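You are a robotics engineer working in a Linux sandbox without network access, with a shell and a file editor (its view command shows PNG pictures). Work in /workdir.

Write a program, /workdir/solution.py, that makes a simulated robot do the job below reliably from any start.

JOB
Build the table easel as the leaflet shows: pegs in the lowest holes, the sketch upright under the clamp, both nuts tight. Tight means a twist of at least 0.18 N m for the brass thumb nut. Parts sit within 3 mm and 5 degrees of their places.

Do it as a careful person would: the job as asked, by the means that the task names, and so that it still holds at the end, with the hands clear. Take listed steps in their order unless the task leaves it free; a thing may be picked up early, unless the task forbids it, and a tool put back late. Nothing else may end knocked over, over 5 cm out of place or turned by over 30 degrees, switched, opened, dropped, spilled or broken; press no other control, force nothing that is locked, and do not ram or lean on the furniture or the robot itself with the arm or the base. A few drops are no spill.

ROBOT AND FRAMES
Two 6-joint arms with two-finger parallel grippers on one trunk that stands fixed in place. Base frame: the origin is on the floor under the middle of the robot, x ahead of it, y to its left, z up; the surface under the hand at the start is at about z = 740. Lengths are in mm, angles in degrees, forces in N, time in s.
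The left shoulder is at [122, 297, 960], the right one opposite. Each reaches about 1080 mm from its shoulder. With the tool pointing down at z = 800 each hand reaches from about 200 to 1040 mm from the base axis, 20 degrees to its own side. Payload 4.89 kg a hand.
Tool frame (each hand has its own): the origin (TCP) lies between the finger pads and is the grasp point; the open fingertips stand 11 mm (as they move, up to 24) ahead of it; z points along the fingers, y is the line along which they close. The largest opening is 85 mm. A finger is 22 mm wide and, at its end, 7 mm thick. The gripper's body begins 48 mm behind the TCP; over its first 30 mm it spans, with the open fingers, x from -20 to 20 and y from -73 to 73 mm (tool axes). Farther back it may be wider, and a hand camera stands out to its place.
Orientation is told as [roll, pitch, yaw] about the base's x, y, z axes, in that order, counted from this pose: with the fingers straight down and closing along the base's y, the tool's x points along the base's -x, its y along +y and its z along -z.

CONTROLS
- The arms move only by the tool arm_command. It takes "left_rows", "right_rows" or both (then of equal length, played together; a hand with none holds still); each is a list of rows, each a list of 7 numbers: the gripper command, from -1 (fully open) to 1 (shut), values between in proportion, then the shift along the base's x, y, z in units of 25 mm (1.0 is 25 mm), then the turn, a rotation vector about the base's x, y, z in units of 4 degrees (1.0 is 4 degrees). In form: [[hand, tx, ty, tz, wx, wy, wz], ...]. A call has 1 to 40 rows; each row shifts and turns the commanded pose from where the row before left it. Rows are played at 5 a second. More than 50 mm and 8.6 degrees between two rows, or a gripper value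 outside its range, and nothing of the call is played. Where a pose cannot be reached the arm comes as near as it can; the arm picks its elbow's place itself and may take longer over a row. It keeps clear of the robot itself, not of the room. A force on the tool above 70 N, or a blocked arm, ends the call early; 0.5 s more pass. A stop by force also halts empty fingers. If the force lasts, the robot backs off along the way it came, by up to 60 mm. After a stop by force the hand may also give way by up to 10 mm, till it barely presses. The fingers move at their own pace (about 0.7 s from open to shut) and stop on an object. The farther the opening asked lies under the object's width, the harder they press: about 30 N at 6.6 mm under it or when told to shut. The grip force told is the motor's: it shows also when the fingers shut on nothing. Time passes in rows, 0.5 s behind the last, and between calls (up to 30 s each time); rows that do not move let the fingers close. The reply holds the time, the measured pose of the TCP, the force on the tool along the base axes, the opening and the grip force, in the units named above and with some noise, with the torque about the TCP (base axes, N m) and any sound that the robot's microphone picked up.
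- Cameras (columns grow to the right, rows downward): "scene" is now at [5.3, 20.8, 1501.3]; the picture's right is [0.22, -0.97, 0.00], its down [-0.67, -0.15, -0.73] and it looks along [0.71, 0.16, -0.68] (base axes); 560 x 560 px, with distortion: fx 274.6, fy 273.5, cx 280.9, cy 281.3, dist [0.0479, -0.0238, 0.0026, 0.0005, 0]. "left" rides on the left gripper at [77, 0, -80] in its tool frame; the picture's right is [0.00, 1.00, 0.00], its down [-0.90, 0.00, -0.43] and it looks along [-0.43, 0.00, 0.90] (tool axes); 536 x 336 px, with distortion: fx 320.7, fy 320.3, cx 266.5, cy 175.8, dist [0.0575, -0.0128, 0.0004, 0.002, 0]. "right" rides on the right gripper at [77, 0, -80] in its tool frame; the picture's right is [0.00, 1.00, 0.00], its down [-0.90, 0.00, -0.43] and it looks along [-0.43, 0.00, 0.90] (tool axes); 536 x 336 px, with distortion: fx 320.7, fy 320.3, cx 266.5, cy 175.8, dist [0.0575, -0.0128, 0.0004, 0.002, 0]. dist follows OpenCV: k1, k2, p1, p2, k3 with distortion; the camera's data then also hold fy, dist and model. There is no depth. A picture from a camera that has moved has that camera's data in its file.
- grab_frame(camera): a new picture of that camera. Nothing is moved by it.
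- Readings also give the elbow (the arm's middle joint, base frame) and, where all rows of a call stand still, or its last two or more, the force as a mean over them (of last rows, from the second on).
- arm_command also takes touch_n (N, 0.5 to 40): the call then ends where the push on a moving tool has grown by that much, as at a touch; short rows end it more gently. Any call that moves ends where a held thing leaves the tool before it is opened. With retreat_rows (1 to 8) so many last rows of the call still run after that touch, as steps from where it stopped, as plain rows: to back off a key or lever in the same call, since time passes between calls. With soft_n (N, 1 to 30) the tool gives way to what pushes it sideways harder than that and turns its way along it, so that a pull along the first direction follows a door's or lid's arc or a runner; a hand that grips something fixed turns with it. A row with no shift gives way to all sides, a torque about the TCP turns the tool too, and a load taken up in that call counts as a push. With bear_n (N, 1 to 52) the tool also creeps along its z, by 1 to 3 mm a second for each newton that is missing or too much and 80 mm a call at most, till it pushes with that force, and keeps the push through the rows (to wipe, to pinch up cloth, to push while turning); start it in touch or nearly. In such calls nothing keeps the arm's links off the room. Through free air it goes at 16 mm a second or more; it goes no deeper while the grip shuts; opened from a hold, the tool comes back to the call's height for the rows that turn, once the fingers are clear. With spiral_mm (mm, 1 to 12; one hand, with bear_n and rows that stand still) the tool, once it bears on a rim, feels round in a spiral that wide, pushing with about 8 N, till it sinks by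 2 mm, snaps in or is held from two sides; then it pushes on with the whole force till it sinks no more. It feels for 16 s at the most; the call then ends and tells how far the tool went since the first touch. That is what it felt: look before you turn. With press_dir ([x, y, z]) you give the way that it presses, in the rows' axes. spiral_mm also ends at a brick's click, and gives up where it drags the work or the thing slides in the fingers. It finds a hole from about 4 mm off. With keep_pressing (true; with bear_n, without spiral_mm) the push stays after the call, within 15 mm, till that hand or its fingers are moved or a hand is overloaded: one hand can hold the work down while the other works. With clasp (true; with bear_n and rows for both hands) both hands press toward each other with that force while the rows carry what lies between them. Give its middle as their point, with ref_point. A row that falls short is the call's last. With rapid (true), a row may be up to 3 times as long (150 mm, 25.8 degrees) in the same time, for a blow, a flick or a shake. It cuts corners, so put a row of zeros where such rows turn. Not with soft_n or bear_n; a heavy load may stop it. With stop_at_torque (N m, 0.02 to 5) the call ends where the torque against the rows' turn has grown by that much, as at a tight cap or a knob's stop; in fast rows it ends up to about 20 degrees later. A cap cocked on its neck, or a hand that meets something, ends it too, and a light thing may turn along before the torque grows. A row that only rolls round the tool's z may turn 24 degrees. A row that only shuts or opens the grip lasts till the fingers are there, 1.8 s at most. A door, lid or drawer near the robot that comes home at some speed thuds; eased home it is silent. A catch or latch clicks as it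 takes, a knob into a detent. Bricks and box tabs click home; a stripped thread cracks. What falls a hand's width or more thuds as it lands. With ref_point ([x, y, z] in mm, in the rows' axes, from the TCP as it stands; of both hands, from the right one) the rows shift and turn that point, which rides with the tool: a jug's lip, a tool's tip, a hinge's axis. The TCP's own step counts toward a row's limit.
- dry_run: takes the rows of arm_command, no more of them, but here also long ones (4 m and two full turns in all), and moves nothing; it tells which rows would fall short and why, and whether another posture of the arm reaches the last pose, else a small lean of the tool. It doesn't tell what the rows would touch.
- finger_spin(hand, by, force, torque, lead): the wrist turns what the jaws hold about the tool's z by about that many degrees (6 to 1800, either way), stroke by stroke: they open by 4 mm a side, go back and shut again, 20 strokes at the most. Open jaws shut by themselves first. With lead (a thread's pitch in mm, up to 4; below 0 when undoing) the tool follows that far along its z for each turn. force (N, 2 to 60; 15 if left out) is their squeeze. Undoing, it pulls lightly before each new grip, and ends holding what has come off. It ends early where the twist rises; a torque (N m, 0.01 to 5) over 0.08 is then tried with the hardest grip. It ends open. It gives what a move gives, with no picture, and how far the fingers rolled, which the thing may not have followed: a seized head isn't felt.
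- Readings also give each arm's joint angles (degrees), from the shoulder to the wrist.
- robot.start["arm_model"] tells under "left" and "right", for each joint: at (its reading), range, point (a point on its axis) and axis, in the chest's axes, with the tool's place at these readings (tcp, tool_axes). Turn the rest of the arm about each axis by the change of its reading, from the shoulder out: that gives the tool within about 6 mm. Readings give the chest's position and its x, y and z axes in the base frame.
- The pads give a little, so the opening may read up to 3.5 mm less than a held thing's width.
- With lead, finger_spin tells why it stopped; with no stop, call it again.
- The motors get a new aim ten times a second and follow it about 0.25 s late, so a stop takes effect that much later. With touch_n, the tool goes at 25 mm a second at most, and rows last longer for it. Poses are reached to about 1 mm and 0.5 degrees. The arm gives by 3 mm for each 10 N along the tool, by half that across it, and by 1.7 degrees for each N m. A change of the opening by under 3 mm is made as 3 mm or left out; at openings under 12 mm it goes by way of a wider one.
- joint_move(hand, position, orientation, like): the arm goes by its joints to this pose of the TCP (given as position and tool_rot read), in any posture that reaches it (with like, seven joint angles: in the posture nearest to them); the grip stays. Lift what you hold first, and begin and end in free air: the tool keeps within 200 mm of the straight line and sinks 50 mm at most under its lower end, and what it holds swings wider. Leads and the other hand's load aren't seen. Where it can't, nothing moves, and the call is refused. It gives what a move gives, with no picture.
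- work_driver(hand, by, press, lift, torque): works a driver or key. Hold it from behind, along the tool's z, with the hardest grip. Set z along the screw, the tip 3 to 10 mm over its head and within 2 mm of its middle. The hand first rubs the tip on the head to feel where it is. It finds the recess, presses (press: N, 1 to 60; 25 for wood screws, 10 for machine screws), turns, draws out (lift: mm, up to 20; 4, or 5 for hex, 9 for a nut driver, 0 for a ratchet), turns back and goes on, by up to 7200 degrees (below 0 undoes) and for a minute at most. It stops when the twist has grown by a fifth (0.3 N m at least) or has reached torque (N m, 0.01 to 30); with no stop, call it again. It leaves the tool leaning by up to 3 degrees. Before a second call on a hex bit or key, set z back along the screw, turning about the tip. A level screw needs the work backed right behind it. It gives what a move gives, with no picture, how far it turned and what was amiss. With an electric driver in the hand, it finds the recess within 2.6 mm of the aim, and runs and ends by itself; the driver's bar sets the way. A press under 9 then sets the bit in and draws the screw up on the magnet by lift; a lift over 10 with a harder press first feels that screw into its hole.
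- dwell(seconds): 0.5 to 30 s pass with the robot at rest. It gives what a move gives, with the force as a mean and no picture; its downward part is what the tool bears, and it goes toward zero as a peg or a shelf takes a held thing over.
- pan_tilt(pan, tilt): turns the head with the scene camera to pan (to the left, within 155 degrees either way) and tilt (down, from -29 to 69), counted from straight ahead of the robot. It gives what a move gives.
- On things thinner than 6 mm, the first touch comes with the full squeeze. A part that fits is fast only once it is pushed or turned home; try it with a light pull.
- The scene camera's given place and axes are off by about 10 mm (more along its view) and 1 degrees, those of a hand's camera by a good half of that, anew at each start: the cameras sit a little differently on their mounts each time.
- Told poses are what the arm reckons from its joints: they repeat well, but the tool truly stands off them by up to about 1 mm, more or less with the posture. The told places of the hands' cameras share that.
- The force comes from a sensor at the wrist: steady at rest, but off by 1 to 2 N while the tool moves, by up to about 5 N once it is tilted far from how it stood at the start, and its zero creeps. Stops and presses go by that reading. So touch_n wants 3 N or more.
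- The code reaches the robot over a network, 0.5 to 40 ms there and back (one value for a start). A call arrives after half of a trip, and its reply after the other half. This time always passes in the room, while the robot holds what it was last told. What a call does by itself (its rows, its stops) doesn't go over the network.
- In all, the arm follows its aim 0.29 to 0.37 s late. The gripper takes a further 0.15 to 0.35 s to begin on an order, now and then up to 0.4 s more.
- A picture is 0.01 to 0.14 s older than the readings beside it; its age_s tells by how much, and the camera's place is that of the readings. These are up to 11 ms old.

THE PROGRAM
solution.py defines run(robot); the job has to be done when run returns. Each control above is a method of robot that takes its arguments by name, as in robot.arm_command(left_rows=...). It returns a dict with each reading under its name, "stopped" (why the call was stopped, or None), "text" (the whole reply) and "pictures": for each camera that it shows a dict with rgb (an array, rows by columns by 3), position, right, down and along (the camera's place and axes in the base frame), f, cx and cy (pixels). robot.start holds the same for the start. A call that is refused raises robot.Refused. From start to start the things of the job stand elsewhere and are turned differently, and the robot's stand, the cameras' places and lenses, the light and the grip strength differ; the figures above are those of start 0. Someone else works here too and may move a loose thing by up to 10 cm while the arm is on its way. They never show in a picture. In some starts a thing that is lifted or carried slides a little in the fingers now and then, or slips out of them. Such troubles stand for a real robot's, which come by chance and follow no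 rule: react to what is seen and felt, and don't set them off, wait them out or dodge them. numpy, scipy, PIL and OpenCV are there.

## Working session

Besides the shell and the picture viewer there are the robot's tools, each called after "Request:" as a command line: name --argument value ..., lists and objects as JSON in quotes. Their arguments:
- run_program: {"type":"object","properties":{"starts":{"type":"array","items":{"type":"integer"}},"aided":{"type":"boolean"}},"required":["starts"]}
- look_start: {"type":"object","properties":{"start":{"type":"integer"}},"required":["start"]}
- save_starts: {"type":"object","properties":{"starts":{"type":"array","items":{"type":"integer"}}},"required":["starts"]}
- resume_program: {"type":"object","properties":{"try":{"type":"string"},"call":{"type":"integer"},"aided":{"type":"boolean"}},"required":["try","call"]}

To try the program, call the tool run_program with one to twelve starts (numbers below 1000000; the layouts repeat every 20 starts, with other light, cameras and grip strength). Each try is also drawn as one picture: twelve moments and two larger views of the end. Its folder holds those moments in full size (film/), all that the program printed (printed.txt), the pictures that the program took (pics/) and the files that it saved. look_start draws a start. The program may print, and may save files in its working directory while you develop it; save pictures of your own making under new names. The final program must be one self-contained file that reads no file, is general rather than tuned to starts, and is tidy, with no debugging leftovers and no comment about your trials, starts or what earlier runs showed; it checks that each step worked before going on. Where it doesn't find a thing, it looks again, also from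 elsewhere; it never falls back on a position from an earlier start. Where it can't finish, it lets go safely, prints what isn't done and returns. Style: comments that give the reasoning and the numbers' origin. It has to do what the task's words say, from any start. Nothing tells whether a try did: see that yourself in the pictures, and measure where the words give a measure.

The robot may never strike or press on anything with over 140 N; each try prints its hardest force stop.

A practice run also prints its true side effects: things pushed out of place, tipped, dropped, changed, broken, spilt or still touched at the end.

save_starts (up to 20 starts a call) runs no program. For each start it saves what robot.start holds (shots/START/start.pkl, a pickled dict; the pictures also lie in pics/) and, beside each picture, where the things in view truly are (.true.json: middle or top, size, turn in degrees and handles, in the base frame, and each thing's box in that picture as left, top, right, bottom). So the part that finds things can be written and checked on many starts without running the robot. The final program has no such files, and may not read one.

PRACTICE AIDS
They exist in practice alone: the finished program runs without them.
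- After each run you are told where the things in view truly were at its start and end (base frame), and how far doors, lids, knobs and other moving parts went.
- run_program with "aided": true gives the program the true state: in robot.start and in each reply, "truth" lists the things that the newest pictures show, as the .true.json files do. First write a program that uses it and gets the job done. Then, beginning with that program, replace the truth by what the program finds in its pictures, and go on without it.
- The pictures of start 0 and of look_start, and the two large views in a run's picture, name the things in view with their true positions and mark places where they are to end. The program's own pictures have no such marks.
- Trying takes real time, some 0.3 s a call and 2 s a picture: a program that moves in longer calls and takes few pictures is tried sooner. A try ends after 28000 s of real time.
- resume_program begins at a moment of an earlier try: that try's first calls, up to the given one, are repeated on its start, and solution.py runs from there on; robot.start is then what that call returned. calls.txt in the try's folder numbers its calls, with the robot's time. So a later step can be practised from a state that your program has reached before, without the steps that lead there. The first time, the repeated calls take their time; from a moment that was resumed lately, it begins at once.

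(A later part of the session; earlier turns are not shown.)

View /workdir/m0.png

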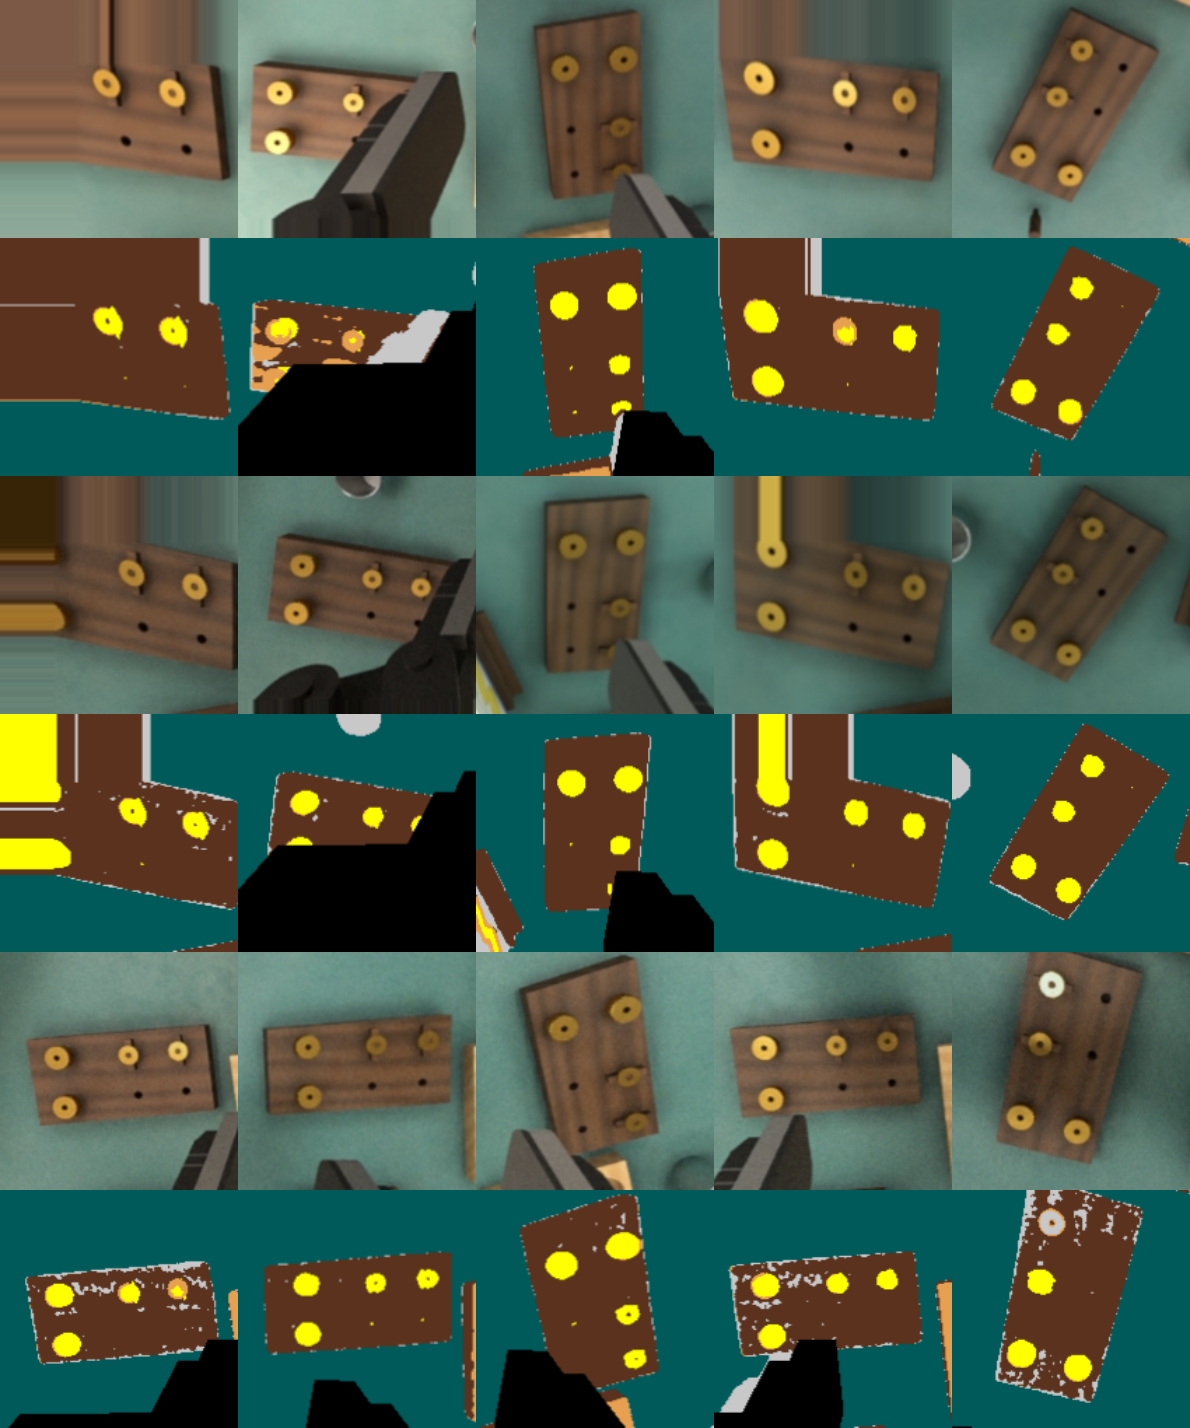

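```bash
cd /workdir/dev
python3 - <<'EOF'
import re
# ---- p3: block with ridges and seats
s=open('p3_parts.py').read()
s=s.replace('''def holder_shape():''','''def block_shape():
    """The small parts' block, with a ridge under each washer."""
    s = plain_shape((200, 100, 20))
    s.solids += [(seat @ shift(0, 0, -4), np.array([4.0, 18.0, 4.0])) for seat in SEATS["washer"]]
    return s


def holder_shape():''')
s=s.replace('"block": plain_shape((200, 100, 20)),','"block": block_shape(),')
s=s.replace('''ROUND = ("peg", "washer", "nut", "cup")
''','''ROUND = ("peg", "washer", "nut", "cup")
SEATS = {                                           # where the block keeps its small parts
    "nut": [shift(60, -28, 20), shift(60, 28, 20)],
    "washer": [shift(-70, -24, 28), shift(-15, -24, 28)],
    "peg": [shift(-70, 24, 4), shift(-15, 24, 4)],
}
''')
open('p3_parts.py','w').write(s)

# ---- p5: mean force, settle
s=open('p5_arm.py').read()
s=s.replace('''        self.force = np.array(reply[self.side + "_contact_force"], float)
''','''        self.force = np.array(reply.get(self.side + "_mean force", reply[self.side + "_contact_force"]), float)
''')
s=s.replace('''    def jaws(self, opening):''','''    def settle(self, T):
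        """Go to T and take out the millimetre by which the arm stops off its aim."""
        aim = T
        for _ in range(4):
            stopped = self.line(aim, 5, rest=2)
            miss = T[:3, 3] - self.pose[:3, 3]
            if stopped or not 0.3 < np.linalg.norm(miss) < 3:
                break
            aim = moved(aim, miss)
        return stopped

    def jaws(self, opening):''')
s=s.replace('''        self.opening = 85.0             # as asked for
''','''        self.opening = 85.0             # as asked for
        self.rest = shift(470, 460 * self.sign, 1160) @ DOWN    # where it waits, clear of the work
''')
open('p5_arm.py','w').write(s)
EOF
grep -n "mean" /workdir/runs/013_start34/calls.txt | head -3; head -c 1500 /workdir/runs/013_start34/calls.txt; cat /workdir/runs/006_start34/printed.txt | head -60
```

```text
1 2.6 s arm_command
2 7.7 s arm_command
3 7.8 s grab_frame
4 9.0 s arm_command
5 10.1 s arm_command
6 11.9 s arm_command
7 13.7 s arm_command
8 13.8 s grab_frame
9 19.8 s arm_command
10 21.0 s arm_command
11 21.0 s grab_frame
12 22.3 s arm_command
13 23.5 s arm_command
14 24.7 s arm_command
15 25.9 s arm_command
16 27.1 s arm_command
17 28.3 s arm_command
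18 29.5 s arm_command
19 30.8 s arm_command
20 32.0 s arm_command
21 33.3 s arm_command
22 34.5 s arm_command
23 35.7 s arm_command
24 36.9 s arm_command
25 38.1 s arm_command
26 39.3 s arm_command
27 39.3 s grab_frame
28 40.6 s arm_command
29 42.2 s arm_command
30 43.4 s arm_command
31 43.4 s grab_frame
32 49.1 s arm_command
33 49.1 s grab_frame
34 50.3 s arm_command
35 51.4 s arm_command
36 53.0 s arm_command
37 54.8 s arm_command
38 54.9 s grab_frame
39 61.3 s arm_command
40 62.5 s arm_command
41 62.5 s grab_frame
42 63.8 s arm_command
43 65.0 s arm_command
44 66.2 s arm_command
45 67.4 s arm_command
46 68.6 s arm_command
47 69.8 s arm_command
48 71.1 s arm_command
49 72.3 s arm_command
50 73.5 s arm_command
51 74.7 s arm_command
52 75.9 s arm_command
53 77.1 s arm_command
54 78.3 s arm_command
55 79.5 s arm_command
56 80.7 s arm_command
57 80.7 s grab_frame
58 82.0 s arm_command
59 83.8 s arm_command
60 85.0 s arm_command
61 85.0 s grab_frame
62 88.3 s arm_command
63 91.7 s arm_command
64 95.6 s arm_command
65 95.7 s grab_frame
66 96.9 s arm_command
67 97.9 s arm_command
68 98.9 s arm_command
69 99.0 s grab_frame
70 100.   fit [-1.15  0.39  0.08  0.    0.   -0.61] sd [0.12 0.21 0.44 0.   0.   0.12] n 119 ok 1.00
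down t 10.1 [523.9 304.3 765. ] F [ 0.2  0.3 -4. ] T [-0.43  0.   -0.03] w 45.4 0.1 None []
shut t 11.9 [524.  304.4 765. ] F [ 0.   0.6 -3.9] T [-0.4   0.   -0.01] w 22.0 39.1 None []
lifted t 13.7 [523.7 304.3 824.8] F [ 0.3 -0.1 -5. ] T [-0.45  0.03 -0.07] w 22.0 39.3 None []
   fit [ 0.35  0.3  -0.51 -0.28 -0.34  0.16] sd [0.52 0.15 0.53 0.31 0.35 0.39] n 90 ok 1.00
above t 21.0 [682.3  25.1 923.1] F [-0.1 -1.1 -1.5] T [ 0.11 -0.1   0.06] w 22.0 39.1 None []
   fit [ 0.23 -0.05  0.69  0.04 -0.22 -0.03] sd [0.61 0.16 0.59 0.31 0.4  0.4 ] n 90 ok 0.97
   fit [-0.4   0.17  0.08 -0.    0.   -0.07] sd [0.12 0.16 0.23 0.   0.   0.07] n 226 ok 0.99
34 [-0.28  0.34 33.96 -0.13  0.08 -0.01] [ 1.32 -0.08 -1.54] [ 0.15 -0.14  0.09] None 
30 [-0.23  0.02 29.44 -0.13  0.08 -0.01] [ 1.12 -0.09 -1.54] [ 0.12 -0.14  0.06] None 
27 [-0.31  0.05 26.39 -0.13  0.08 -0.01] [ 1.69  0.41 -1.35] [ 0.12 -0.1   0.1 ] None 
24 [ 0.03 -0.26 23.6  -0.13  0.08 -0.01] [ 1.48  0.8  -1.28] [ 0.16 -0.09  0.09] None 
20 [-0.05 -0.17 19.65 -0.13  0.08 -0.01] [ 1.1   0.14 -1.09] [ 0.11 -0.07  0.06] None 
15 [ 0.1  -0.38 14.54 -0.13  0.08 -0.01] [ 1.09  0.32 -0.96] [ 0.11 -0.09  0.07] None 
10 [ 0.14 -0.49  9.95 -0.13  0.08 -0.01] [ 1.09  0.53 -1.02] [ 0.14 -0.06  0.07] None 
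6 [ 0.24 -0.18  6.46 -0.23  0.08 -0.01] [ 0.92 -0.25 -0.65] [0.11 0.01 0.07] None 
3 [ 0.08 -0.21  2.59 -0.13  0.08 -0.01] [ 1.2   0.2  -1.39] [ 0.15 -0.09  0.07] None 
0 [-0.07 -0.11 -0.85 -0.13  0.16  0.05] [ 1.05 -0.76 -1.76] [ 0.15 -0.03  0.08] None 
-2 [ 0.04  0.26 -2.32  0.07  0.16  0.05] [ 1.56 -1.15 -0.61] [ 0.18 -0.03  0.11] None 
-4 [ 0.17 -0.07 -4.41  0.07  0.16  0.05] [ 1.53 -0.57 -1.01] [0.2  0.05 0.11] None 
-6 [ 0.17  0.2  -5.38  0.17  0.16  0.05] [ 1.34 -1.26  1.71] [ 0.19 -0.05  0.11] None 
-8 [ 0.18  0.21 -5.39  0.27  0.16  0.05] [ 1.23 -1.69  5.29] [ 0.24 -0.01  0.12] None 
-10 [ 0.18  0.21 -5.39  0.27  0.16  0.05] [ 0.15 -2.71  9.07] [0.18 0.02 0.08] None 
in t 39.3 [673.6  25.9 877.8] F [-1.1 -0.1  9.4] T [0.18 0.02 0.08] w 22.0 38.9 None []
relaxed t 40.6 [673.9  25.9 877.8] F [-1.  -0.9 -0.5] T [ 0.12 -0.03  0.08] w 22.0 39.2 None []
   fit [ 0.41  0.66 -0.58 -0.23  0.07  0.18] sd [0.34 0.64 0.54 0.54 0.12 1.88] n 145 ok 0.65
   fit [-1.09  0.27 -0.06  0.    0.   -0.3 ] sd [0.13 0.23 0.47 0.   0.   0.13] n 116 ok 1.00
down t 51.4 [453.5 229.2 764. ] F [ 0.5 -0.2 -4. ] T [-0.37 -0.08 -0.06] w 44.6 0.0 None []
shut t 53.0 [453.3 229.3 764. ] F [ 0.5 -0.3 -3.9] T [-0.35 -0.1  -0.09] w 22.0 38.5 None []
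lifted t 54.8 [453.1 229.5 823.6] F [-0.3  0.  -5.3] T [-0.48 -0.17 -0.01] w 22.0 39.4 None []
   fit [ 0.91  0.45 -0.3  -0.24 -0.51  0.1 ] sd [0.51 0.15 0.53 0.3  0.34 0.39] n 90 ok 1.00
above t 62.5 [689.4 145.2 923.1] F [-0.3 -1.1 -0.8] T [ 0.12 -0.08  0.07] w 22.0 38.8 None []
   fit [-0.29 -0.19  0.09  0.05 -0.44 -0.03] sd [0.65 0.18 0.63 0.31 0.42 0.4 ] n 90 ok 0.93
   fit [ 0.12 -0.38 -0.11  0.    0.   -0.09] sd [0.14 0.2  0.3  0.   0.   0.09] n 226 ok 0.84
34 [ 0.54  1.39 33.55  0.35 -0.12  0.22] [ 0.99  0.32 -0.96] [ 0.1  -0.04  0.05] None 
30 [ 0.78  1.12 29.35  0.25 -0.12  0.22] [ 1.01  0.13 -1.6 ] [ 0.1  -0.1   0.05] None 
27 [ 0.23  0.97 26.08  0.15 -0.04  0.28] [ 0.43 -0.48 -1.2 ] [0.15 0.05 0.03] None 
24 [ 0.32  1.37 23.2   0.25 -0.12  0.22] [ 0.63 -0.54 -0.81] [0.11 0.03 0.07] None 
20 [ 0.17  1.03 18.77  0.25 -0.12  0.22] [ 1.11 -0.01 -0.81] [0.13 0.   0.08] None 
15 [ 0.01  0.91 14.18  0.25 -0.12  0.22] [ 1.4   0.25 -1.07] [ 0.15 -0.04  0.08] None 
10 [ 0.35  1.03  9.63  0.35 -0.12  0.22] [ 1.19  0.33 -0.96] [ 0.15 -0.03  0.07] None 
6 [ 0.15  0.8   5.03  0.15 -0.07 -0.08] [ 1.47  0.97 -1.66] [ 0.07 -0.23  0.16] None 
3 [ 0.16  0.82  4.94  0.15 -0.08  0.02] [ 1.63 -1.06  2.96] [ 0.17 -0.1   0.2 ] None 
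0 [ 0.18  1.02  1.51  0.25 -0.07 -0.08] [ 0.81 -0.56  2.24] [ 0.11 -0.2   0.15] None 
-2 [ 0.4   0.69  0.55  0.15 -0.08  0.02] [ 0.76 -2.18  4.49] [ 0.14 -0.14  0.22] None 
-4 [ 0.05  0.71 -3.01  0.25  0.01 -0.02] [ 0.92 -0.84  2.7 ] [ 0.18 -0.21  0.23] None 
-6 [ 0.08  0.28 -4.1   0.15 -0.    0.08] [ 0.58 -2.55  4.83] [ 0.16 -0.15  0.23] None 
-8 [ 0.16  0.84 -4.92  0.25  0.01 -0.02] [ 0.46 -2.73  7.54] [ 0.21 -0.14  0.22] None 
-10 [ 0.16  0.95 -4.91  0.35  0.01 -0.02] [ 0.28 -3.68 11.13] [ 0.23 -0.07  0.21] None 
in t 80.7 [680.2 145.8 877.4] F [-1.7 -0.2 11.6] T [ 0.23 -0.07  0.21] w 22.0 38.9 None []
relaxed t 82.0 [680.3 145.8 877.4] F [-0.5 -1.2  2.3] T [ 0.21 -0.26  0.22] w 22.0 38.6 None []
   fit [ 0.42 -0.12 -1.06 -0.75  0.04  0.27] sd [0.34 0.87 0.56 0.65 0.12 1.93] n 145 ok 0.59
```

```bash
cd /workdir/dev && python3 - <<'EOF'
s=open('p6_room.py').read()
a=s.index('class Thing:'); b=s.index('    def route(')
s=s[:a]+'''class Thing:
    def __init__(self, kind, pose, shape=None):
        self.kind, self.pose = kind, pose
        self.shape = shape or SHAPES[kind]
        self.held = None        # its pose in the tool frame while it is carried
        self.place = None       # its pose in the base's frame once it is built in

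    def solids(self):
        return placed(self.shape, self.pose)

    def hull(self):
        """Points on its solids' edges, in its own frame, at most 15 mm apart."""
        points = []
        for pose, half in self.shape.solids:
            grid = [np.linspace(-h, h, 2 + int(h / 7.5)) for h in half]
            cloud = np.array(list(itertools.product(*grid)))
            points.append(apply(pose, cloud[(np.abs(cloud) > half - 1e-6).sum(1) >= 2]))
        return np.vstack(points)

    def outline(self):
        return np.vstack([corners(*solid) for solid in self.solids()])

    def middle(self):
        return (self.outline().min(0) + self.outline().max(0)) / 2

    def footprint(self, border=0):
        centre, size, angle = cv2.minAreaRect(self.outline()[:, :2].astype(np.float32))
        return centre, (size[0] + 2 * border, size[1] + 2 * border), angle


class Obstacles:
    """Boxes and the table top, for measuring how near an arm comes to them."""

    def __init__(self, solids, table):
        solids = solids + [(shift(0, 0, table - 100), np.array([2000.0, 2000.0, 100.0]))]
        back = np.array([inv(pose) for pose, _ in solids])
        self.axes, self.origins = back[:, :3, :3].reshape(-1, 3).T, back[:, :3, 3].ravel()
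        self.half = np.ravel([half for _, half in solids])

    def gaps(self, balls):
        out = (np.abs(balls[:, :3] @ self.axes + self.origins) - self.half).reshape(len(balls), -1, 3)
        return np.sqrt((np.maximum(out, 0) ** 2).sum(2).min(1)) - balls[:, 3]


class Room:
    def __init__(self, robot):
        self.arms = [Arm(robot, "left"), Arm(robot, "right")]
        self.table = 740.0      # as the task tells it, until the cameras have measured it
        self.top = None         # the table top's outline
        self.things = []

    def other(self, arm):
        return self.arms[arm is self.arms[0]]

    def solids(self, but=()):
        """The boxes of all things; those in a hand are first moved to where it is now."""
        for arm in self.arms:
            if arm.load:
                arm.load.pose = arm.pose @ arm.load.held
        return [s for t in self.things if t not in but for s in t.solids()]

    def obstacles(self, arm, but=(), parked=False):
        """All that is in an arm's way, with the other arm where it is or where it waits."""
        solids = self.solids([arm.load, *but])
        other = self.other(arm)
        pose = other.rest if parked else other.pose
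        posture = other.posture(pose)
        if posture:
            balls = other.balls(pose, other.width, posture[1])
            solids += [(shift(*b[:3]), np.full(3, b[3] + 3)) for b in balls if b[3] > 7.5]
        return Obstacles(solids, self.table)

    def room_along(self, arm, poses, obstacles, width=None, load=None, close=False, enough=-np.inf):
        """The least clearance along the poses; -inf where the arm cannot follow them.
        load: points that ride along, in the tool frame. close: the fingertips are meant to
        come near and their place is well known, so their clearance counts four times."""
        least, last = np.inf, None
        for T in poses:
            posture = arm.posture(T)
            if posture is None or arm.slack(posture[0]) < 3:
                return -np.inf
            if last is not None and np.abs(posture[0] - last).max() > 60:     # across a joint's stop
                return -np.inf
            last = posture[0]
            balls = arm.balls(T, max(arm.width, arm.opening) if width is None else width, posture[1])
            if load is not None:
                balls = np.vstack([balls, np.c_[apply(T, load), np.zeros(len(load))]])
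            least = min(least, (obstacles.gaps(balls) * np.where(close & (balls[:, 3] < 9), 4, 1)).min())
            if least < enough:
                break
        return least

'''+s[b:]
s=s.replace("        if ends[1] < 0:\n","        if ends[1] <= 0:\n")
open('p6_room.py','w').write(s)

s=open('p7_sight.py').read()
a=s.index('def fit('); b=s.index('def sketch_seen')
s=s[:a]+'''def fit(views, things, pivot, sigma, screens=(), reaches=(8, 4, 2.5)):
    """The move, along and about the pivot's axes, that lays the things on their edges
    together, and the share of the edges that are then met."""
    def move(x):
        return pivot @ twist(x) @ inv(pivot)

    pairs = list(itertools.product(views, things))
    x, traces = adjust([(v, t.shape, [*screens, *(s for o in things if o is not t for s in o.solids())]) for v, t in pairs],
                       lambda x: [inv(v.pose) @ move(x) @ t.pose for v, t in pairs], sigma, reaches)
    return move(x), share(traces)


'''+s[b:]
s=s.replace('''            pose, edges = fit(self.views, SHAPES[kind], place @ under, place, ON_TABLE, screens)
''','''            move, edges = fit(self.views, [Thing(kind, place @ under)], place, ON_TABLE, screens)
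            pose = move @ place @ under
''')
s=s.replace('''    def strike_out(''','''    def brass(self, pose):
        """How much of a 12 mm square, 6 mm over the pose, shows brass."""
        i, j = ((pose[:2, 3] - [self.XS[0], self.YS[0]]) / self.CELL).astype(int)
        return self.layer({BRASS: 1}, pose[2, 3] + 6 - self.table)[i - 3:i + 4, j - 3:j + 4].mean()

    def strike_out(''')
s=s.replace('(v, SHAPES["base"], screens, None)','(v, SHAPES["base"], screens)').replace('(v, pad_shape(v.width), (), None)','(v, pad_shape(v.width), ())').replace('x, _, traces = adjust(sightings','x, traces = adjust(sightings')
s=s.replace("return base, share(traces[:len(views)]), share(traces[len(views):])","return base, share(traces[:len(views)])")
open('p7_sight.py','w').write(s)

# groups are not needed
s=open('p4_fit.py').read()
s=s.replace("screens=(), groups=None):","screens=()):").replace("points, tangents, group = shape","points, tangents = shape")
s=s.replace('''        if groups is not None:
            keep &= np.isin(group, groups)
''','').replace("self.points, self.uv, self.group = points[keep], uv[keep], group[keep]","self.points, self.uv = points[keep], uv[keep]")
s=s.replace("(view, shape, screens, groups) each","(view, shape, screens) each").replace("Returns the parameters, their covariance and the last traces with their misses.","Returns the parameters and the last traces with their misses.")
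s=s.replace("Trace(view, shape, T, screens, groups)","Trace(view, shape, T, screens)").replace("for (view, shape, screens, groups), T","for (view, shape, screens), T").replace("return x, np.linalg.inv(normal), traces","return x, traces")
open('p4_fit.py','w').write(s)
s=open('p2_shapes.py').read()
import re
s=re.sub(r', group=\w+','',s)
s=s.replace("normals of the two faces at the edge, group","normals of the two faces at the edge").replace("n1 if n2 is None else n2, group]","n1 if n2 is None else n2]").replace("sj * pose[:3, j], group)","sj * pose[:3, j])").replace("out if outer else n, group]","out if outer else n]").replace("d1 / 2, group))","d1 / 2))")
s=s.replace("Edge points, tangents and groups that","Edge points and tangents that").replace("reshape(-1, 13)","reshape(-1, 12)").replace("rows = [s[:, [0, 1, 2, 3, 4, 5, 12]]]","rows = [s[:, :6]]").replace("r0, r1, group in","r0, r1 in").replace(", np.full(len(t), group)])","])").replace("return rows[:, :3], rows[:, 3:6], rows[:, 6].astype(int)","return rows[:, :3], rows[:, 3:]")
open('p2_shapes.py','w').write(s)
s=open('p3_parts.py').read()
s=re.sub(r', group=\w+','',s)
s=s.replace('''    s = turned_shape((0.5, 16, 7.7, 7.7), (16.5, 47.3, 13.8, 13.8))
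    return s
''','''    return turned_shape((0.5, 16, 7.7, 7.7), (16.5, 47.3, 13.8, 13.8))
''')
open('p3_parts.py','w').write(s)
s=open('p5_arm.py').read()
s=s.replace("def hand_balls(width):","@functools.lru_cache(maxsize=64)\ndef hand_balls(width):")
open('p5_arm.py','w').write(s)
s=open('p1_geometry.py').read()
s=s.replace("import copy\nimport itertools\n","import collections\nimport copy\nimport functools\nimport itertools\n")
open('p1_geometry.py','w').write(s)
EOF
grep -n group p*.py
cat > p8_hands.py <<'EOF'


# ---------------------------------------------------------------------------
# Taking things and setting them down.
# ---------------------------------------------------------------------------
HOVER = 55.0        # the hand stops this high over a grip, where its camera sees the thing
ENOUGH, AMPLE = 4.0, 14.0       # clearances: the least that is taken, and the most that counts


class Grip:
    """The tool's pose in a thing's frame.

    The fingers come down the floor's z and close along its y; their lowest corner ends at
    its origin. lean tips the hand about the closing line, above 0 with the camera up. cant
    tips it sideways, which gains 4 mm of reach a degree; the thing then rights itself
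    between the pads. cost says how much less the grip is liked, in mm of clearance.
    """

    def __init__(self, floor, width, lean, cant, cost):
        lean_lift, cant_lift = np.abs(np.sin(np.radians([lean, cant]))) * [11, width / 2 + 12]
        tips = floor @ shift(0, 0, lean_lift + cant_lift)
        hand = DOWN @ ry(lean) @ shift(0, 0, -tip_reach(width))
        self.tool, self.entry = tips @ hand, tips @ rx(cant) @ hand
        self.width, self.cost = width, cost
        self.builds = cost < 10     # the dearer ones only serve to bring a thing nearer


def all_round(step):
    return [rz(a) for a in range(0, 360, step)]


@functools.lru_cache(maxsize=None)
def grips(kind):
    """The fingertips stay 1.5 mm over what a thing lies on."""
    def plain(floor, width, cost=0, cants=(0, -8, 8)):
        return [(floor @ way, width, lean, cant, cost + abs(lean) / 8 + abs(cant) / 2)
                for way in all_round(180) for lean in (0, -18, 18, -35, 35) for cant in cants]

    def along_post(z, half):
        return shift(0, half - 1.5, z) @ rx(90) @ rz(90)

    table = {
        "base": plain(SOCKETS @ shift(0, 0, -29), 38, cants=[0]),
        # The hand leans towards the stud, so that it is above the foot when the upright
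        # stands, and the camera sees the foot. The less it leans, the lower it must hold.
        "upright": [(rz(a) @ along_post(z, half), width, lean, 0, cost)
                    for a, half, width in ((0, 8, 22), (90, 11, 16))
                    for z, lean, cost in ((96, 52, 0), (82, 40, 1), (70, 28, 3))]
        + plain(along_post(120, 8), 22, 10) + plain(rz(90) @ along_post(120, 11), 16, 10),
        # Leaning, the hand is above the peg's axis at the hole, with the camera looking down on it.
        "peg": [(shift(6, 0, 23), 13.8, -22, 0, 0), (shift(5, 0, 22), 13.8, -40, 0, 3),
                (shift(0.3, 0, 21), 13.8, -62, 0, 6), (shift(0, 0, 24), 13.8, 0, 0, 10),
                (shift(-5, 0, 22), 13.8, 40, 0, 10), (shift(5.4, 0, 30) @ ry(-90), 13.8, 0, 0, 10)],
        # The hand cannot pass between the uprights, so it holds the ledge outside them.
        "ledge": [(shift(86 * side, -9, 1.5) @ rz(90 + 90 * side * np.sign(lean)), 50, lean, 0, cost)
                  for side in (-1, 1) for lean, cost in ((48, 0), (58, 2), (-38, 4))] + plain(shift(0, -9, 1.5), 50, 10),
        "canvas": plain(shift(0, 0, CANVAS[2] - 26), CANVAS[1], cants=[0]),
        "clamp": plain(shift(0, -9, -3.5), 50),
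        "rail": plain(shift(0, 0, 1.5), 24),
        "washer": [(shift(0, 0, -2), 21, 0, 0, 0), (shift(0, 0, 0), 21, 0, 0, 5)],
        "nut": [(shift(0, 0, 2), 25.6, 0, 0, 0), (shift(0, 0, 2), 25.6, 25, 0, 10)],
        "cup": [(shift(0, 0, 22), 47, lean, 0, abs(lean) / 3) for lean in (0, -15, 15)],
    }
    return [Grip(way @ floor, *rest) for floor, *rest in table[kind] for way in likenesses(kind)]


def likenesses(kind):
    """The turns after which a thing is as before."""
    return all_round(30 if kind in ROUND else 180 if kind in ("upright", "rail") else 360)


Hold = collections.namedtuple("Hold", "merit arm grip opening")


class Hands(Room):
    def park(self, arm):
        if gap(arm.aim, arm.rest)[0] > 20:
            self.travel(arm, arm.rest)

    def loose(self, kind=None):
        return [t for t in self.things if t.place is None and t.kind in ([kind] if kind else MOVABLE)]

    def holds(self, thing, pose, among=None, but=()):
        """The ways to take a thing that rests at the pose, or to set it down there, best
        first; among: only these ways. Wide fingers forgive more, narrow ones fit in gaps."""
        found = []
        for arm in self.arms:
            obstacles = self.obstacles(arm, [thing, *but], parked=True)
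            choice = [Hold(-g.cost, arm, g, None) for g in grips(thing.kind)] if among is None else among
            for hold in (h for h in choice if h.arm is arm):
                poses = [moved(pose @ hold.grip.entry, (0, 0, dz)) for dz in (0, 25, HOVER)]
                options = []
                for spare, cost in ((22, 0), (14, 2), (9, 5)) if poses[0][2, 2] < -0.4 else ():
                    width = hold.grip.width + spare
                    room = self.room_along(arm, poses, obstacles, width, close=True, enough=ENOUGH)
                    if room >= ENOUGH:
                        options.append((min(room, AMPLE) - cost + self.ease(arm, poses[2]), width))
                    if room == -np.inf or room >= AMPLE:
                        break
                if options:
                    merit, width = max(options)
                    found.append(Hold(hold.merit + merit - AMPLE, arm, hold.grip, min(width, hold.opening or 85)))
        return sorted(found, key=lambda hold: -hold.merit)

    @staticmethod
    def ease(arm, T):
        """0 for a pose well inside the joints' ranges and on the arm's own side, else less."""
        return min(arm.slack(arm.posture(T)[0]) - 30, 0) / 6 + min(arm.sign * T[1, 3], 0) / 100

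    def free_spots(self, thing, keep_off=()):
        """Poses in which the thing could rest as it does now, with 25 mm of bare table round
        it; those in easy reach and near to it come first."""
        here = thing.middle()
        lowered = moved(thing.pose, (-here[0], -here[1], self.table - thing.outline()[:, 2].min()))
        taken = [t.footprint() for t in self.things if t is not thing] + list(keep_off)
        grid = sorted(itertools.product(range(420, 860, 30), range(-540, 570, 30)),
                      key=lambda p: abs(p[0] - 600) + 0.3 * abs(abs(p[1]) - 250) + 0.3 * np.hypot(*(p - here[:2])))
        for (x, y), yaw in itertools.product(grid, (0, 180, 90, -90, 45, -45, 135, -135)):
            trial = Thing(thing.kind, shift(x, y) @ rz(yaw) @ lowered)
            patch = trial.footprint(25)
            if inset(self.top, cv2.boxPoints(patch)).min() > 10 and not any(overlap(patch, t) for t in taken):
                yield trial.pose

    def shift_to(self, thing, spots, wanted=None):
        """Move a thing to the first of the spots that a hand can take it to, and where
        wanted(pose) holds."""
        first = self.holds(thing, thing.pose)
        for spot in itertools.islice(spots if first else (), 400):
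            holds = self.holds(thing, spot, first)
            if holds and (wanted is None or wanted(spot)):
                self.take(thing, holds[0])
                self.set_down(holds[0].arm, spot)
                return True
        return False

    def sight(self, arm, thing):
        """Find a resting thing exactly in a new picture."""
        view = arm.look()
        move, edges = fit([view], [thing], shift(*thing.middle()), ON_TABLE, self.solids([thing]), (14, 8, 4, 2.5))
        log("sight", thing.kind, untwist(inv(shift(*thing.middle())) @ move @ shift(*thing.middle())), edges)  #DEV
        shot("sight_" + thing.kind, view, [Thing(thing.kind, move @ thing.pose)], self.solids([thing]))  #DEV
        if edges < 0.5:
            raise Trouble("the %s is not where it was" % thing.kind)
        thing.pose = move @ thing.pose

    def take(self, thing, hold):
        arm, grip = hold.arm, hold.grip
        log("take", thing.kind, arm.side, "merit %.1f cost %.1f opening %d" % (hold.merit, grip.cost, hold.opening))  #DEV
        self.park(self.other(arm))
        arm.opening = hold.opening
        self.travel(arm, moved(thing.pose @ grip.entry, (0, 0, HOVER)))
        self.sight(arm, thing)
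        target = thing.pose @ grip.entry
        arm.way_out = moved(target, (0, 0, HOVER))
        arm.play(between(arm.aim, moved(target, (0, 0, HOVER - 5))) + between(arm.way_out, target, 5)[1:], touch_n=5)
        off = untwist(inv(target) @ arm.pose)
        if np.linalg.norm(off[:3]) > 3.5:
            raise Trouble("the fingers met something on the way down to the " + thing.kind)
        arm.jaws(0)
        log("  shut", off, arm.width, arm.squeeze, arm.force)  #DEV
        if not -3.5 < arm.width - grip.width < 2:
            raise Trouble("the fingers did not close on the " + thing.kind)
        # The pads centre and square the thing; only a miss in their own plane remains.
        arm.load, thing.held = thing, inv(grip.tool @ twist(off * [1, 0, 1, 0, 1, 0]))
        arm.grip = grip
        if arm.line(arm.way_out, 12):
            raise Trouble("the %s did not come up" % thing.kind)
        arm.way_out = None

    def in_hand(self, arm, view):
        """Measure how the load lies between the pads, in whose plane it may have slid."""
        thing = arm.load
        if arm.width < arm.grip.width - 3.5:
            raise Trouble("the %s has left the fingers" % thing.kind)
        screens = self.solids([thing])
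        pads = arm.pose @ shift(0, 0, 12)
        tilt = 0.3 if thing.kind in ROUND else 3       # too short to show their tilt well
        move, edges = fit([view], [thing], pads, (2, 0.3, 2, 0.3, tilt, 0.3), screens, (12, 6, 3, 2.5))
        log("  in hand", untwist(inv(pads) @ move @ pads), edges)  #DEV
        thing.held = inv(arm.pose) @ move @ thing.pose
        return edges

    def let_go(self, arm, way_out, spare=12):
        arm.jaws(arm.grip.width + spare)
        self.solids()
        arm.load.held = None
        arm.load, arm.way_out = None, way_out
        arm.line(way_out, 12)
        arm.way_out = None

    def set_down(self, arm, spot):
        thing = arm.load
        self.travel(arm, moved(spot @ inv(thing.held), (0, 0, HOVER - 15)))
        self.in_hand(arm, arm.look())
        target = spot @ inv(thing.held)
        arm.way_out = moved(target, (0, 0, HOVER))
        arm.play(between(arm.aim, moved(target, (0, 0, 25)), 8) + between(moved(target, (0, 0, 25)), moved(target, (0, 0, 4)), 4)
                 + between(moved(target, (0, 0, 4)), moved(target, (0, 0, -6)), 1), touch_n=4)
        log("  set down", arm.pose[:3, 3] - target[:3, 3], arm.force, arm.reply["stopped"])  #DEV
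        if arm.pose[2, 3] > target[2, 3] + 6:
            raise Trouble("the %s met something on the way down" % thing.kind)
        self.let_go(arm, arm.way_out)


def overlap(a, b):
    return cv2.rotatedRectangleIntersection(a, b)[0] > 0
EOF
cat > p9_job.py <<'EOF'


# ---------------------------------------------------------------------------
# The job.
# ---------------------------------------------------------------------------
# The leaflet's steps: each part, and its place in the base's frame.
STEPS = [("upright", FEET @ shift(side * SPAN)) for side in (1, -1)]
STEPS += [("peg", FEET @ shift(side * SPAN, 8, LOW_HOLE) @ rx(90)) for side in (1, -1)]
STEPS += [("ledge", FEET @ shift(0, 0, LEDGE_Z)),
          ("canvas", FEET @ shift(0, -16.5, LEDGE_Z + BOARD)),
          ("clamp", FEET @ shift(0, 0, LEDGE_Z + BOARD + CANVAS[2])),
          ("rail", FEET @ shift(0, 0, POST))]
STEPS += [(kind, FEET @ shift(side * SPAN, 0, POST + BOARD + z)) for kind, z in (("washer", 0), ("nut", 2)) for side in (1, -1)]
STEPS += [("cup", RECESS @ shift(0, 0, -4))]
COUNTS = collections.Counter(kind for kind, _ in STEPS)
MOVABLE = list(COUNTS)

# How a part goes home along its own z. entry: how far from its place it meets its mates;
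# stop: how far from its place the fingers must leave it; push: the force allowed, in N.
Fitting = collections.namedtuple("Fitting", "entry stop push mates")
FITTINGS = {
    "upright": Fitting(SOCKET_DEPTH, 0, 15, ["base"]),
    "peg": Fitting(16, 0, 18, ["upright"]),
    "ledge": Fitting(STUD_TIP - LEDGE_Z, 0, 6, ["upright"]),
    "canvas": Fitting(8, 0, 4, ["upright", "ledge"]),
    "clamp": Fitting(49, 0, 6, ["upright"]),
    "rail": Fitting(STUD_TIP - POST, 0, 6, ["upright"]),
    "washer": Fitting(10, 3.5, 4, ["upright", "rail"]),
    "nut": Fitting(8, 0, 4, ["upright", "rail"]),
    "cup": Fitting(6, 0, 5, ["base"]),
}

# The camera's x, y (to the arm's own side) and height over the table, the tool's pitch and
# yaw, and the opening. Together the two arms' views cover the table from several sides.
SURVEY = [(560, 420, 540, 15, 0, 85), (730, 400, 500, -5, 0, 50), (780, 440, 450, 5, -75, 85),
          (680, 90, 490, -5, 0, 85), (540, 70, 520, 15, 0, 50), (620, 40, 450, 5, 70, 85)]
# Close views of the base: the tool's pitch and yaw, the distance and the opening.
CLOSE_UPS = [(0, 0, 400, 85), (-25, 70, 330, 60), (-30, 0, 280, 85), (-10, -45, 360, 60), (10, -90, 400, 85)]


class Job(Hands):
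    base = None

    def built(self, kinds=None):
        return [t for t in self.things if t.place is not None and (kinds is None or t.kind in kinds)]

    def move_easel(self, move):
        self.base.pose = move @ self.base.pose
        for thing in self.built():
            thing.pose = self.base.pose @ thing.place

    # -- Looking ------------------------------------------------------------
    def tour(self, round_number):
        """Views of the whole table; each further round takes them from other places. What
        stands there may be unknown, so the arms stay over the canvas and the leaflet."""
        unknown = [Thing("unknown", shift(x, 0, self.table), plain_shape((depth, 1600, height)))
                   for x, depth, height in ((600, 400, 140), (1100, 640, 275))]
        self.things += unknown
        dx, dy, dyaw = ((0, 0, 0), (-50, 70, 25), (20, -70, -25))[round_number % 3]
        views = []
        try:
            for arm in self.arms:
                self.park(self.other(arm))
                for x, y, height, pitch, yaw, arm.opening in SURVEY:
                    tool = rz(arm.sign * (yaw + dyaw)) @ ry(pitch) @ DOWN
                    eye = np.array([x + dx, arm.sign * (y + dy), self.table + height])
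                    views += self.view_from(arm, moved(tool, eye - (tool @ CAMERA)[:3, 3]))
        finally:
            self.things = [t for t in self.things if t not in unknown]
        return views

    def view_from(self, arm, tool):
        """A list of one view, or of none if the arm cannot get there."""
        poses = self.route(arm, tool)
        return [] if poses is None or arm.play(poses) else [arm.look()]

    def first_sight(self, views):
        """Learn the table's tints, and the cameras' mounts from the base, which way round
        ever its edges fit best."""
        for arm in self.arms:
            tints = np.vstack([v.tints()[~v.blind] for v in views if v.arm is arm])
            arm.teal = np.median(tints[tints[:, 0] < -0.13], 0)
        trials = []
        for _, place, under in Plan(views, self.table).candidates("base", False):
            results = []
            for arm in self.arms:
                arm.mount = CAMERA
                results.append((*calibrate(arm, [v for v in views if v.arm is arm], place @ under), arm.mount))
            trials.append((sum(edges for _, edges, _ in results) / 2, results))
        edges, results = max(trials, key=lambda trial: trial[0], default=(0, None))
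        log("first sight", edges, [(untwist(inv(CAMERA) @ m), b[2, 3]) for b, _, m in results])  #DEV
        if edges < 0.6:
            raise Trouble("the base is not in sight")
        for arm, (_, _, mount) in zip(self.arms, results):
            arm.mount = mount
        for view in views:
            view.hang()
        self.table = np.mean([base[2, 3] for base, _, _ in results])
        self.base = Thing("base", results[0][0])
        self.base.place = shift()
        self.things = [self.base]

    def survey(self, round_number):
        """Find the easel and all loose things anew."""
        views = self.tour(round_number)
        if self.base is None:
            self.first_sight(views)
        plan = Plan(views, self.table)
        if self.top is None:
            self.top = plan.top
        self.things = self.built()
        guesses = [self.base.pose] + [place @ under for _, place, under in plan.candidates("base", False)]
        fits = []
        for guess in guesses:
            parts = [Thing(t.kind, guess @ t.place) for t in self.things]
            move, edges = fit(views, parts, guess, ON_TABLE, (), (14, 8, 4, 2.5))
            fits.append((edges, move @ guess))
        edges, pose = max(fits, key=lambda found: found[0])
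        if edges < 0.4:
            raise Trouble("the easel is not in sight")
        self.move_easel(pose @ inv(self.base.pose))
        for thing in self.things:
            plan.strike_out(thing)

        def add(kind, pose):
            self.things.append(Thing(kind, pose))
            plan.strike_out(self.things[-1])

        def missing(kind):
            return COUNTS.get(kind, 1) - sum(t.kind == kind for t in self.things)

        for kind in LOOKS:
            for _ in range(missing(kind)):
                merit, pose = plan.find(kind, self.solids())
                if merit < 0.6 and kind in MOVABLE:
                    merit, pose = plan.find(kind, self.solids(), anywhere=True)
                log("  found", kind, "%.2f" % merit, pose is not None and (pose[:3, 3], round(heading(pose[:3, 0]))))  #DEV
                if merit < 0.45:
                    break
                add(kind, pose)
                if kind == "canvas" and pose[2, 3] > self.table + 4 and pose[2, 2] > 0.9:
                    add("holder", moved(pose, (0, 0, -8)))
                if kind == "block":
                    self.things[-1].pose = block = max((pose, pose @ rz(180)), key=lambda T: sum(
                        plan.brass(T @ seat) for seat in SEATS["nut"] + SEATS["washer"]))
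                    for small, seats in SEATS.items():
                        for seat in seats:
                            part = Thing(small, block @ seat)
                            move, edges = fit(views, [part], part.pose, (2, 2, 0.7, 1e-3, 1e-3, 1e-3), self.solids())
                            log("  seat", small, edges, plan.brass(part.pose))  #DEV
                            if missing(small) and (edges > 0.7 if small == "peg" else plan.brass(part.pose) > 0.35):
                                add(small, move @ part.pose)

    def measure(self):
        """Close views of the base fix each camera's mount more exactly than the far ones."""
        centre, heights = apply(self.base.pose, (0, 0, 30)), []
        for arm in self.arms:
            self.park(self.other(arm))
            views = []
            for pitch, yaw, distance, arm.opening in CLOSE_UPS:
                tool = rz(-arm.sign * yaw) @ ry(pitch) @ DOWN
                views += self.view_from(arm, moved(tool, centre - apply(tool @ CAMERA, (0, 0, distance))))
            mount = arm.mount
            pose, edges = calibrate(arm, views, self.base.pose, self.solids([self.base]))
            log("measure", arm.side, len(views), edges, untwist(inv(CAMERA) @ arm.mount), pose[:3, 3], heading(pose[:3, 0]))  #DEV
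            if edges < 0.6:
                arm.mount = mount
                raise Trouble("the base is not where it was")
            self.base.pose = pose
            heights.append(pose[2, 3])
        for thing in self.things:
            thing.pose = moved(thing.pose, (0, 0, np.mean(heights) - (pose[2, 3] if thing is self.base else self.table)))
        self.table = np.mean(heights)

    # -- The base -----------------------------------------------------------
    def place_base(self):
        """Bring the base to where both hands can work on it: facing the robot, about 600 mm
        ahead. Farther than 700 mm the arms hardly reach the nuts. Parts in the way are
        laid aside first; the block, the canvas and the leaflet stay where they are."""
        others = [(t, t.footprint()) for t in self.things if t is not self.base]
        wishes = [(shift(x, y, self.table) @ rz(yaw - 90), 0) for x in range(540, 730, 10)
                  for y in range(-160, 170, 10) for yaw in range(-30, 31, 10)] + [(self.base.pose, -80)]
        options = []
        for pose, cost in wishes:
            x, y, askew = pose[0, 3], pose[1, 3], abs(wrap(heading(pose[:3, 0]) + 90))
            cost += 0.5 * abs(x - 600) + 2 * max(x - 680, 0) + 0.3 * abs(y) + askew + 5 * max(askew - 30, 0)
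            patch = Thing("base", pose).footprint(0 if pose is self.base.pose else 15)
            in_way = [t for t, other in others if overlap(patch, other)]
            if inset(self.top, cv2.boxPoints(patch)).min() > 0 and all(t.kind in MOVABLE and t.kind != "canvas" for t in in_way):
                options.append((cost + 60 * len(in_way), pose, in_way))
        if not options:
            raise Trouble("there is no room for the base")
        cost, pose, in_way = min(options, key=lambda option: option[0])
        log("base spot", cost, pose[:3, 3], heading(pose[:3, 0]), [t.kind for t in in_way], pose is self.base.pose)  #DEV
        if pose is self.base.pose:
            return
        for thing in in_way:
            if not self.shift_to(thing, self.free_spots(thing, [Thing("base", pose).footprint(40)])):
                raise Trouble("the %s cannot be laid aside" % thing.kind)
        if not self.shift_to(self.base, [pose]):
            raise Trouble("the base cannot be moved")

    # -- The parts ----------------------------------------------------------
    def seatings(self, thing, place):
        """The arms and grips that can seat a thing, each with its best turn of the place."""
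        fitting = FITTINGS[thing.kind]
        found = {}
        for arm in self.arms:
            obstacles = self.obstacles(arm, [thing], parked=True)
            known = {}
            for grip, way in itertools.product(grips(thing.kind), likenesses(thing.kind)):
                goal = self.base.pose @ place @ way
                end = goal @ shift(0, 0, fitting.stop) @ grip.tool
                key = grip.cost, (end.round(2) + 0).tobytes()
                if grip.builds and end[2, 2] < -0.3 and key not in known:
                    way_in = [goal @ shift(0, 0, h) @ grip.tool for h in np.linspace(fitting.entry + 30, fitting.stop, 6)]
                    way_out = [end @ shift(0, 0, -d) for d in (0, 25, 50)]
                    room = self.room_along(arm, way_in, obstacles, grip.width, close=True, enough=ENOUGH)
                    if room >= ENOUGH:
                        room = min(room, self.room_along(arm, way_out, obstacles, grip.width + 12, close=True))
                    if room >= ENOUGH:
                        # A peg is seen best, and the hand is highest, with the camera straight above it.
                        sideways = 20 * abs(end[2, 1]) if thing.kind == "peg" else 0
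                        known[key] = min(room, AMPLE) - AMPLE + self.ease(arm, way_in[0]) - sideways
                    else:
                        known[key] = None
                if known.get(key) is not None and known[key] > found.get((arm, grip), (-np.inf,))[0]:
                    found[arm, grip] = known[key], place @ way
        return found

    def build(self, kind, place):
        """Fetch a part and seat it. One that no grip takes straight there is first laid
        down where one does, or freed of its nearest neighbour."""
        for _ in range(3):
            if not self.loose(kind):
                raise Trouble("no %s is in sight" % kind)
            seatings = self.seatings(self.loose(kind)[0], place)
            among = [Hold(merit - grip.cost, arm, grip, None) for (arm, grip), (merit, _) in seatings.items()]
            options = [(hold, thing) for thing in self.loose(kind) for hold in self.holds(thing, thing.pose, among)]
            if options:
                hold, thing = max(options, key=lambda option: option[0].merit)
                if kind == "peg":
                    self.brace(self.other(hold.arm), None)
                self.take(thing, hold)
                return self.seat(hold.arm, seatings[hold.arm, hold.grip][1], place)
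            log("no direct way for", kind, len(among))  #DEV
            keep_off = [self.base.footprint(40)]
            if any(self.shift_to(thing, self.free_spots(thing, keep_off), lambda spot: self.holds(thing, spot, among))
                   for thing in self.loose(kind)):
                continue
            neighbours = [t for thing in self.loose(kind) for t in self.loose()
                          if t is not thing and t.kind != "canvas" and self.holds(thing, thing.pose, but=[t])]
            if not any(self.shift_to(t, self.free_spots(t, keep_off + [t.footprint(30)])) for t in neighbours):
                break
        raise Trouble("no hand can bring a %s to its place" % kind)

    def brace(self, arm, _):
        pass
EOF
cat > x_dev.py <<'EOF'
import pickle,os,time,base64
np.set_printoptions(precision=2,suppress=True,linewidth=200)
DEV={'n':0,'W':None,'shots':True}
def log(*a):
    W=DEV['W']; t=max(x.reply['time_s'] for x in W.arms) if W else 0
    print('%6.1f'%t,*[('%.2f'%x if isinstance(x,float) else x) for x in a],flush=True)
def shot(name,v,things,screens=(),s=2):
    if not DEV['shots']: return
    im=cv2.resize(v.rgb[:,:,::-1],None,fx=s,fy=s,interpolation=cv2.INTER_CUBIC)
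    for th in things:
        t=Trace(v,th.shape,inv(v.pose)@th.pose,[*screens,*[b for o in things if o is not th for b in o.solids()]]).search(2.5); m=t.match(np.zeros(len(t.uv)),1)[0]
        for p,mm in zip(t.uv,m): cv2.circle(im,tuple((((p+.5)*s-.5)*16).round().astype(int)),14,(0,255,0) if abs(mm)<.7 else (255,0,0) if abs(mm)<2 else (0,0,255),-1,cv2.LINE_AA,4)
    DEV['n']+=1; cv2.imwrite('s%03d_%s.jpg'%(DEV['n'],name),im,[cv2.IMWRITE_JPEG_QUALITY,88])
def extra(a): return [l for l in a.reply['text'].split('\n') if not l.startswith(('left','right','chest','head','time_s'))] or ''
def checkpoint(W,step):
    st=dict(step=step,table=W.table,top=W.top,things=[(t.kind,t.pose,t.place) for t in W.things],arms=[(a.mount,a.teal,a.opening,a.aim) for a in W.arms],time=max(x.reply['time_s'] for x in W.arms))
    pickle.dump(st,open('state_%02d.pkl'%step,'wb')); log('== checkpoint',step)
def restore(W,st):
    W.table,W.top=st['table'],st['top']; W.things=[]
    for k,p,pl in st['things']:
        t=Thing(k,p); t.place=pl; W.things.append(t)
        if k=='base': W.base=t
    for a,(m,te,o,aim) in zip(W.arms,st['arms']): a.mount,a.teal,a.opening,a.aim=m,te,o,aim
    return st['step']
EOF
python3 - <<'EOF'
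s=open('/workdir/dev/p5_arm.py').read()
s=s.replace('''        self.load = None                # the thing in the fingers
''','''        self.load = self.grip = None    # the thing in the fingers, and how it is held
        self.way_out = None             # in close quarters: the pose to back straight out to
''')
open('/workdir/dev/p5_arm.py','w').write(s)
EOF
cat > t_plan.py <<'EOF'
# kinematic rehearsal of the whole job on the surveyed layouts
from offline import *
import time,traceback
g=load('x_dev.py'); globals().update(g); DEV['shots']=False
def play(self,poses,**o):
    if poses: self.aim=self.pose=poses[-1]
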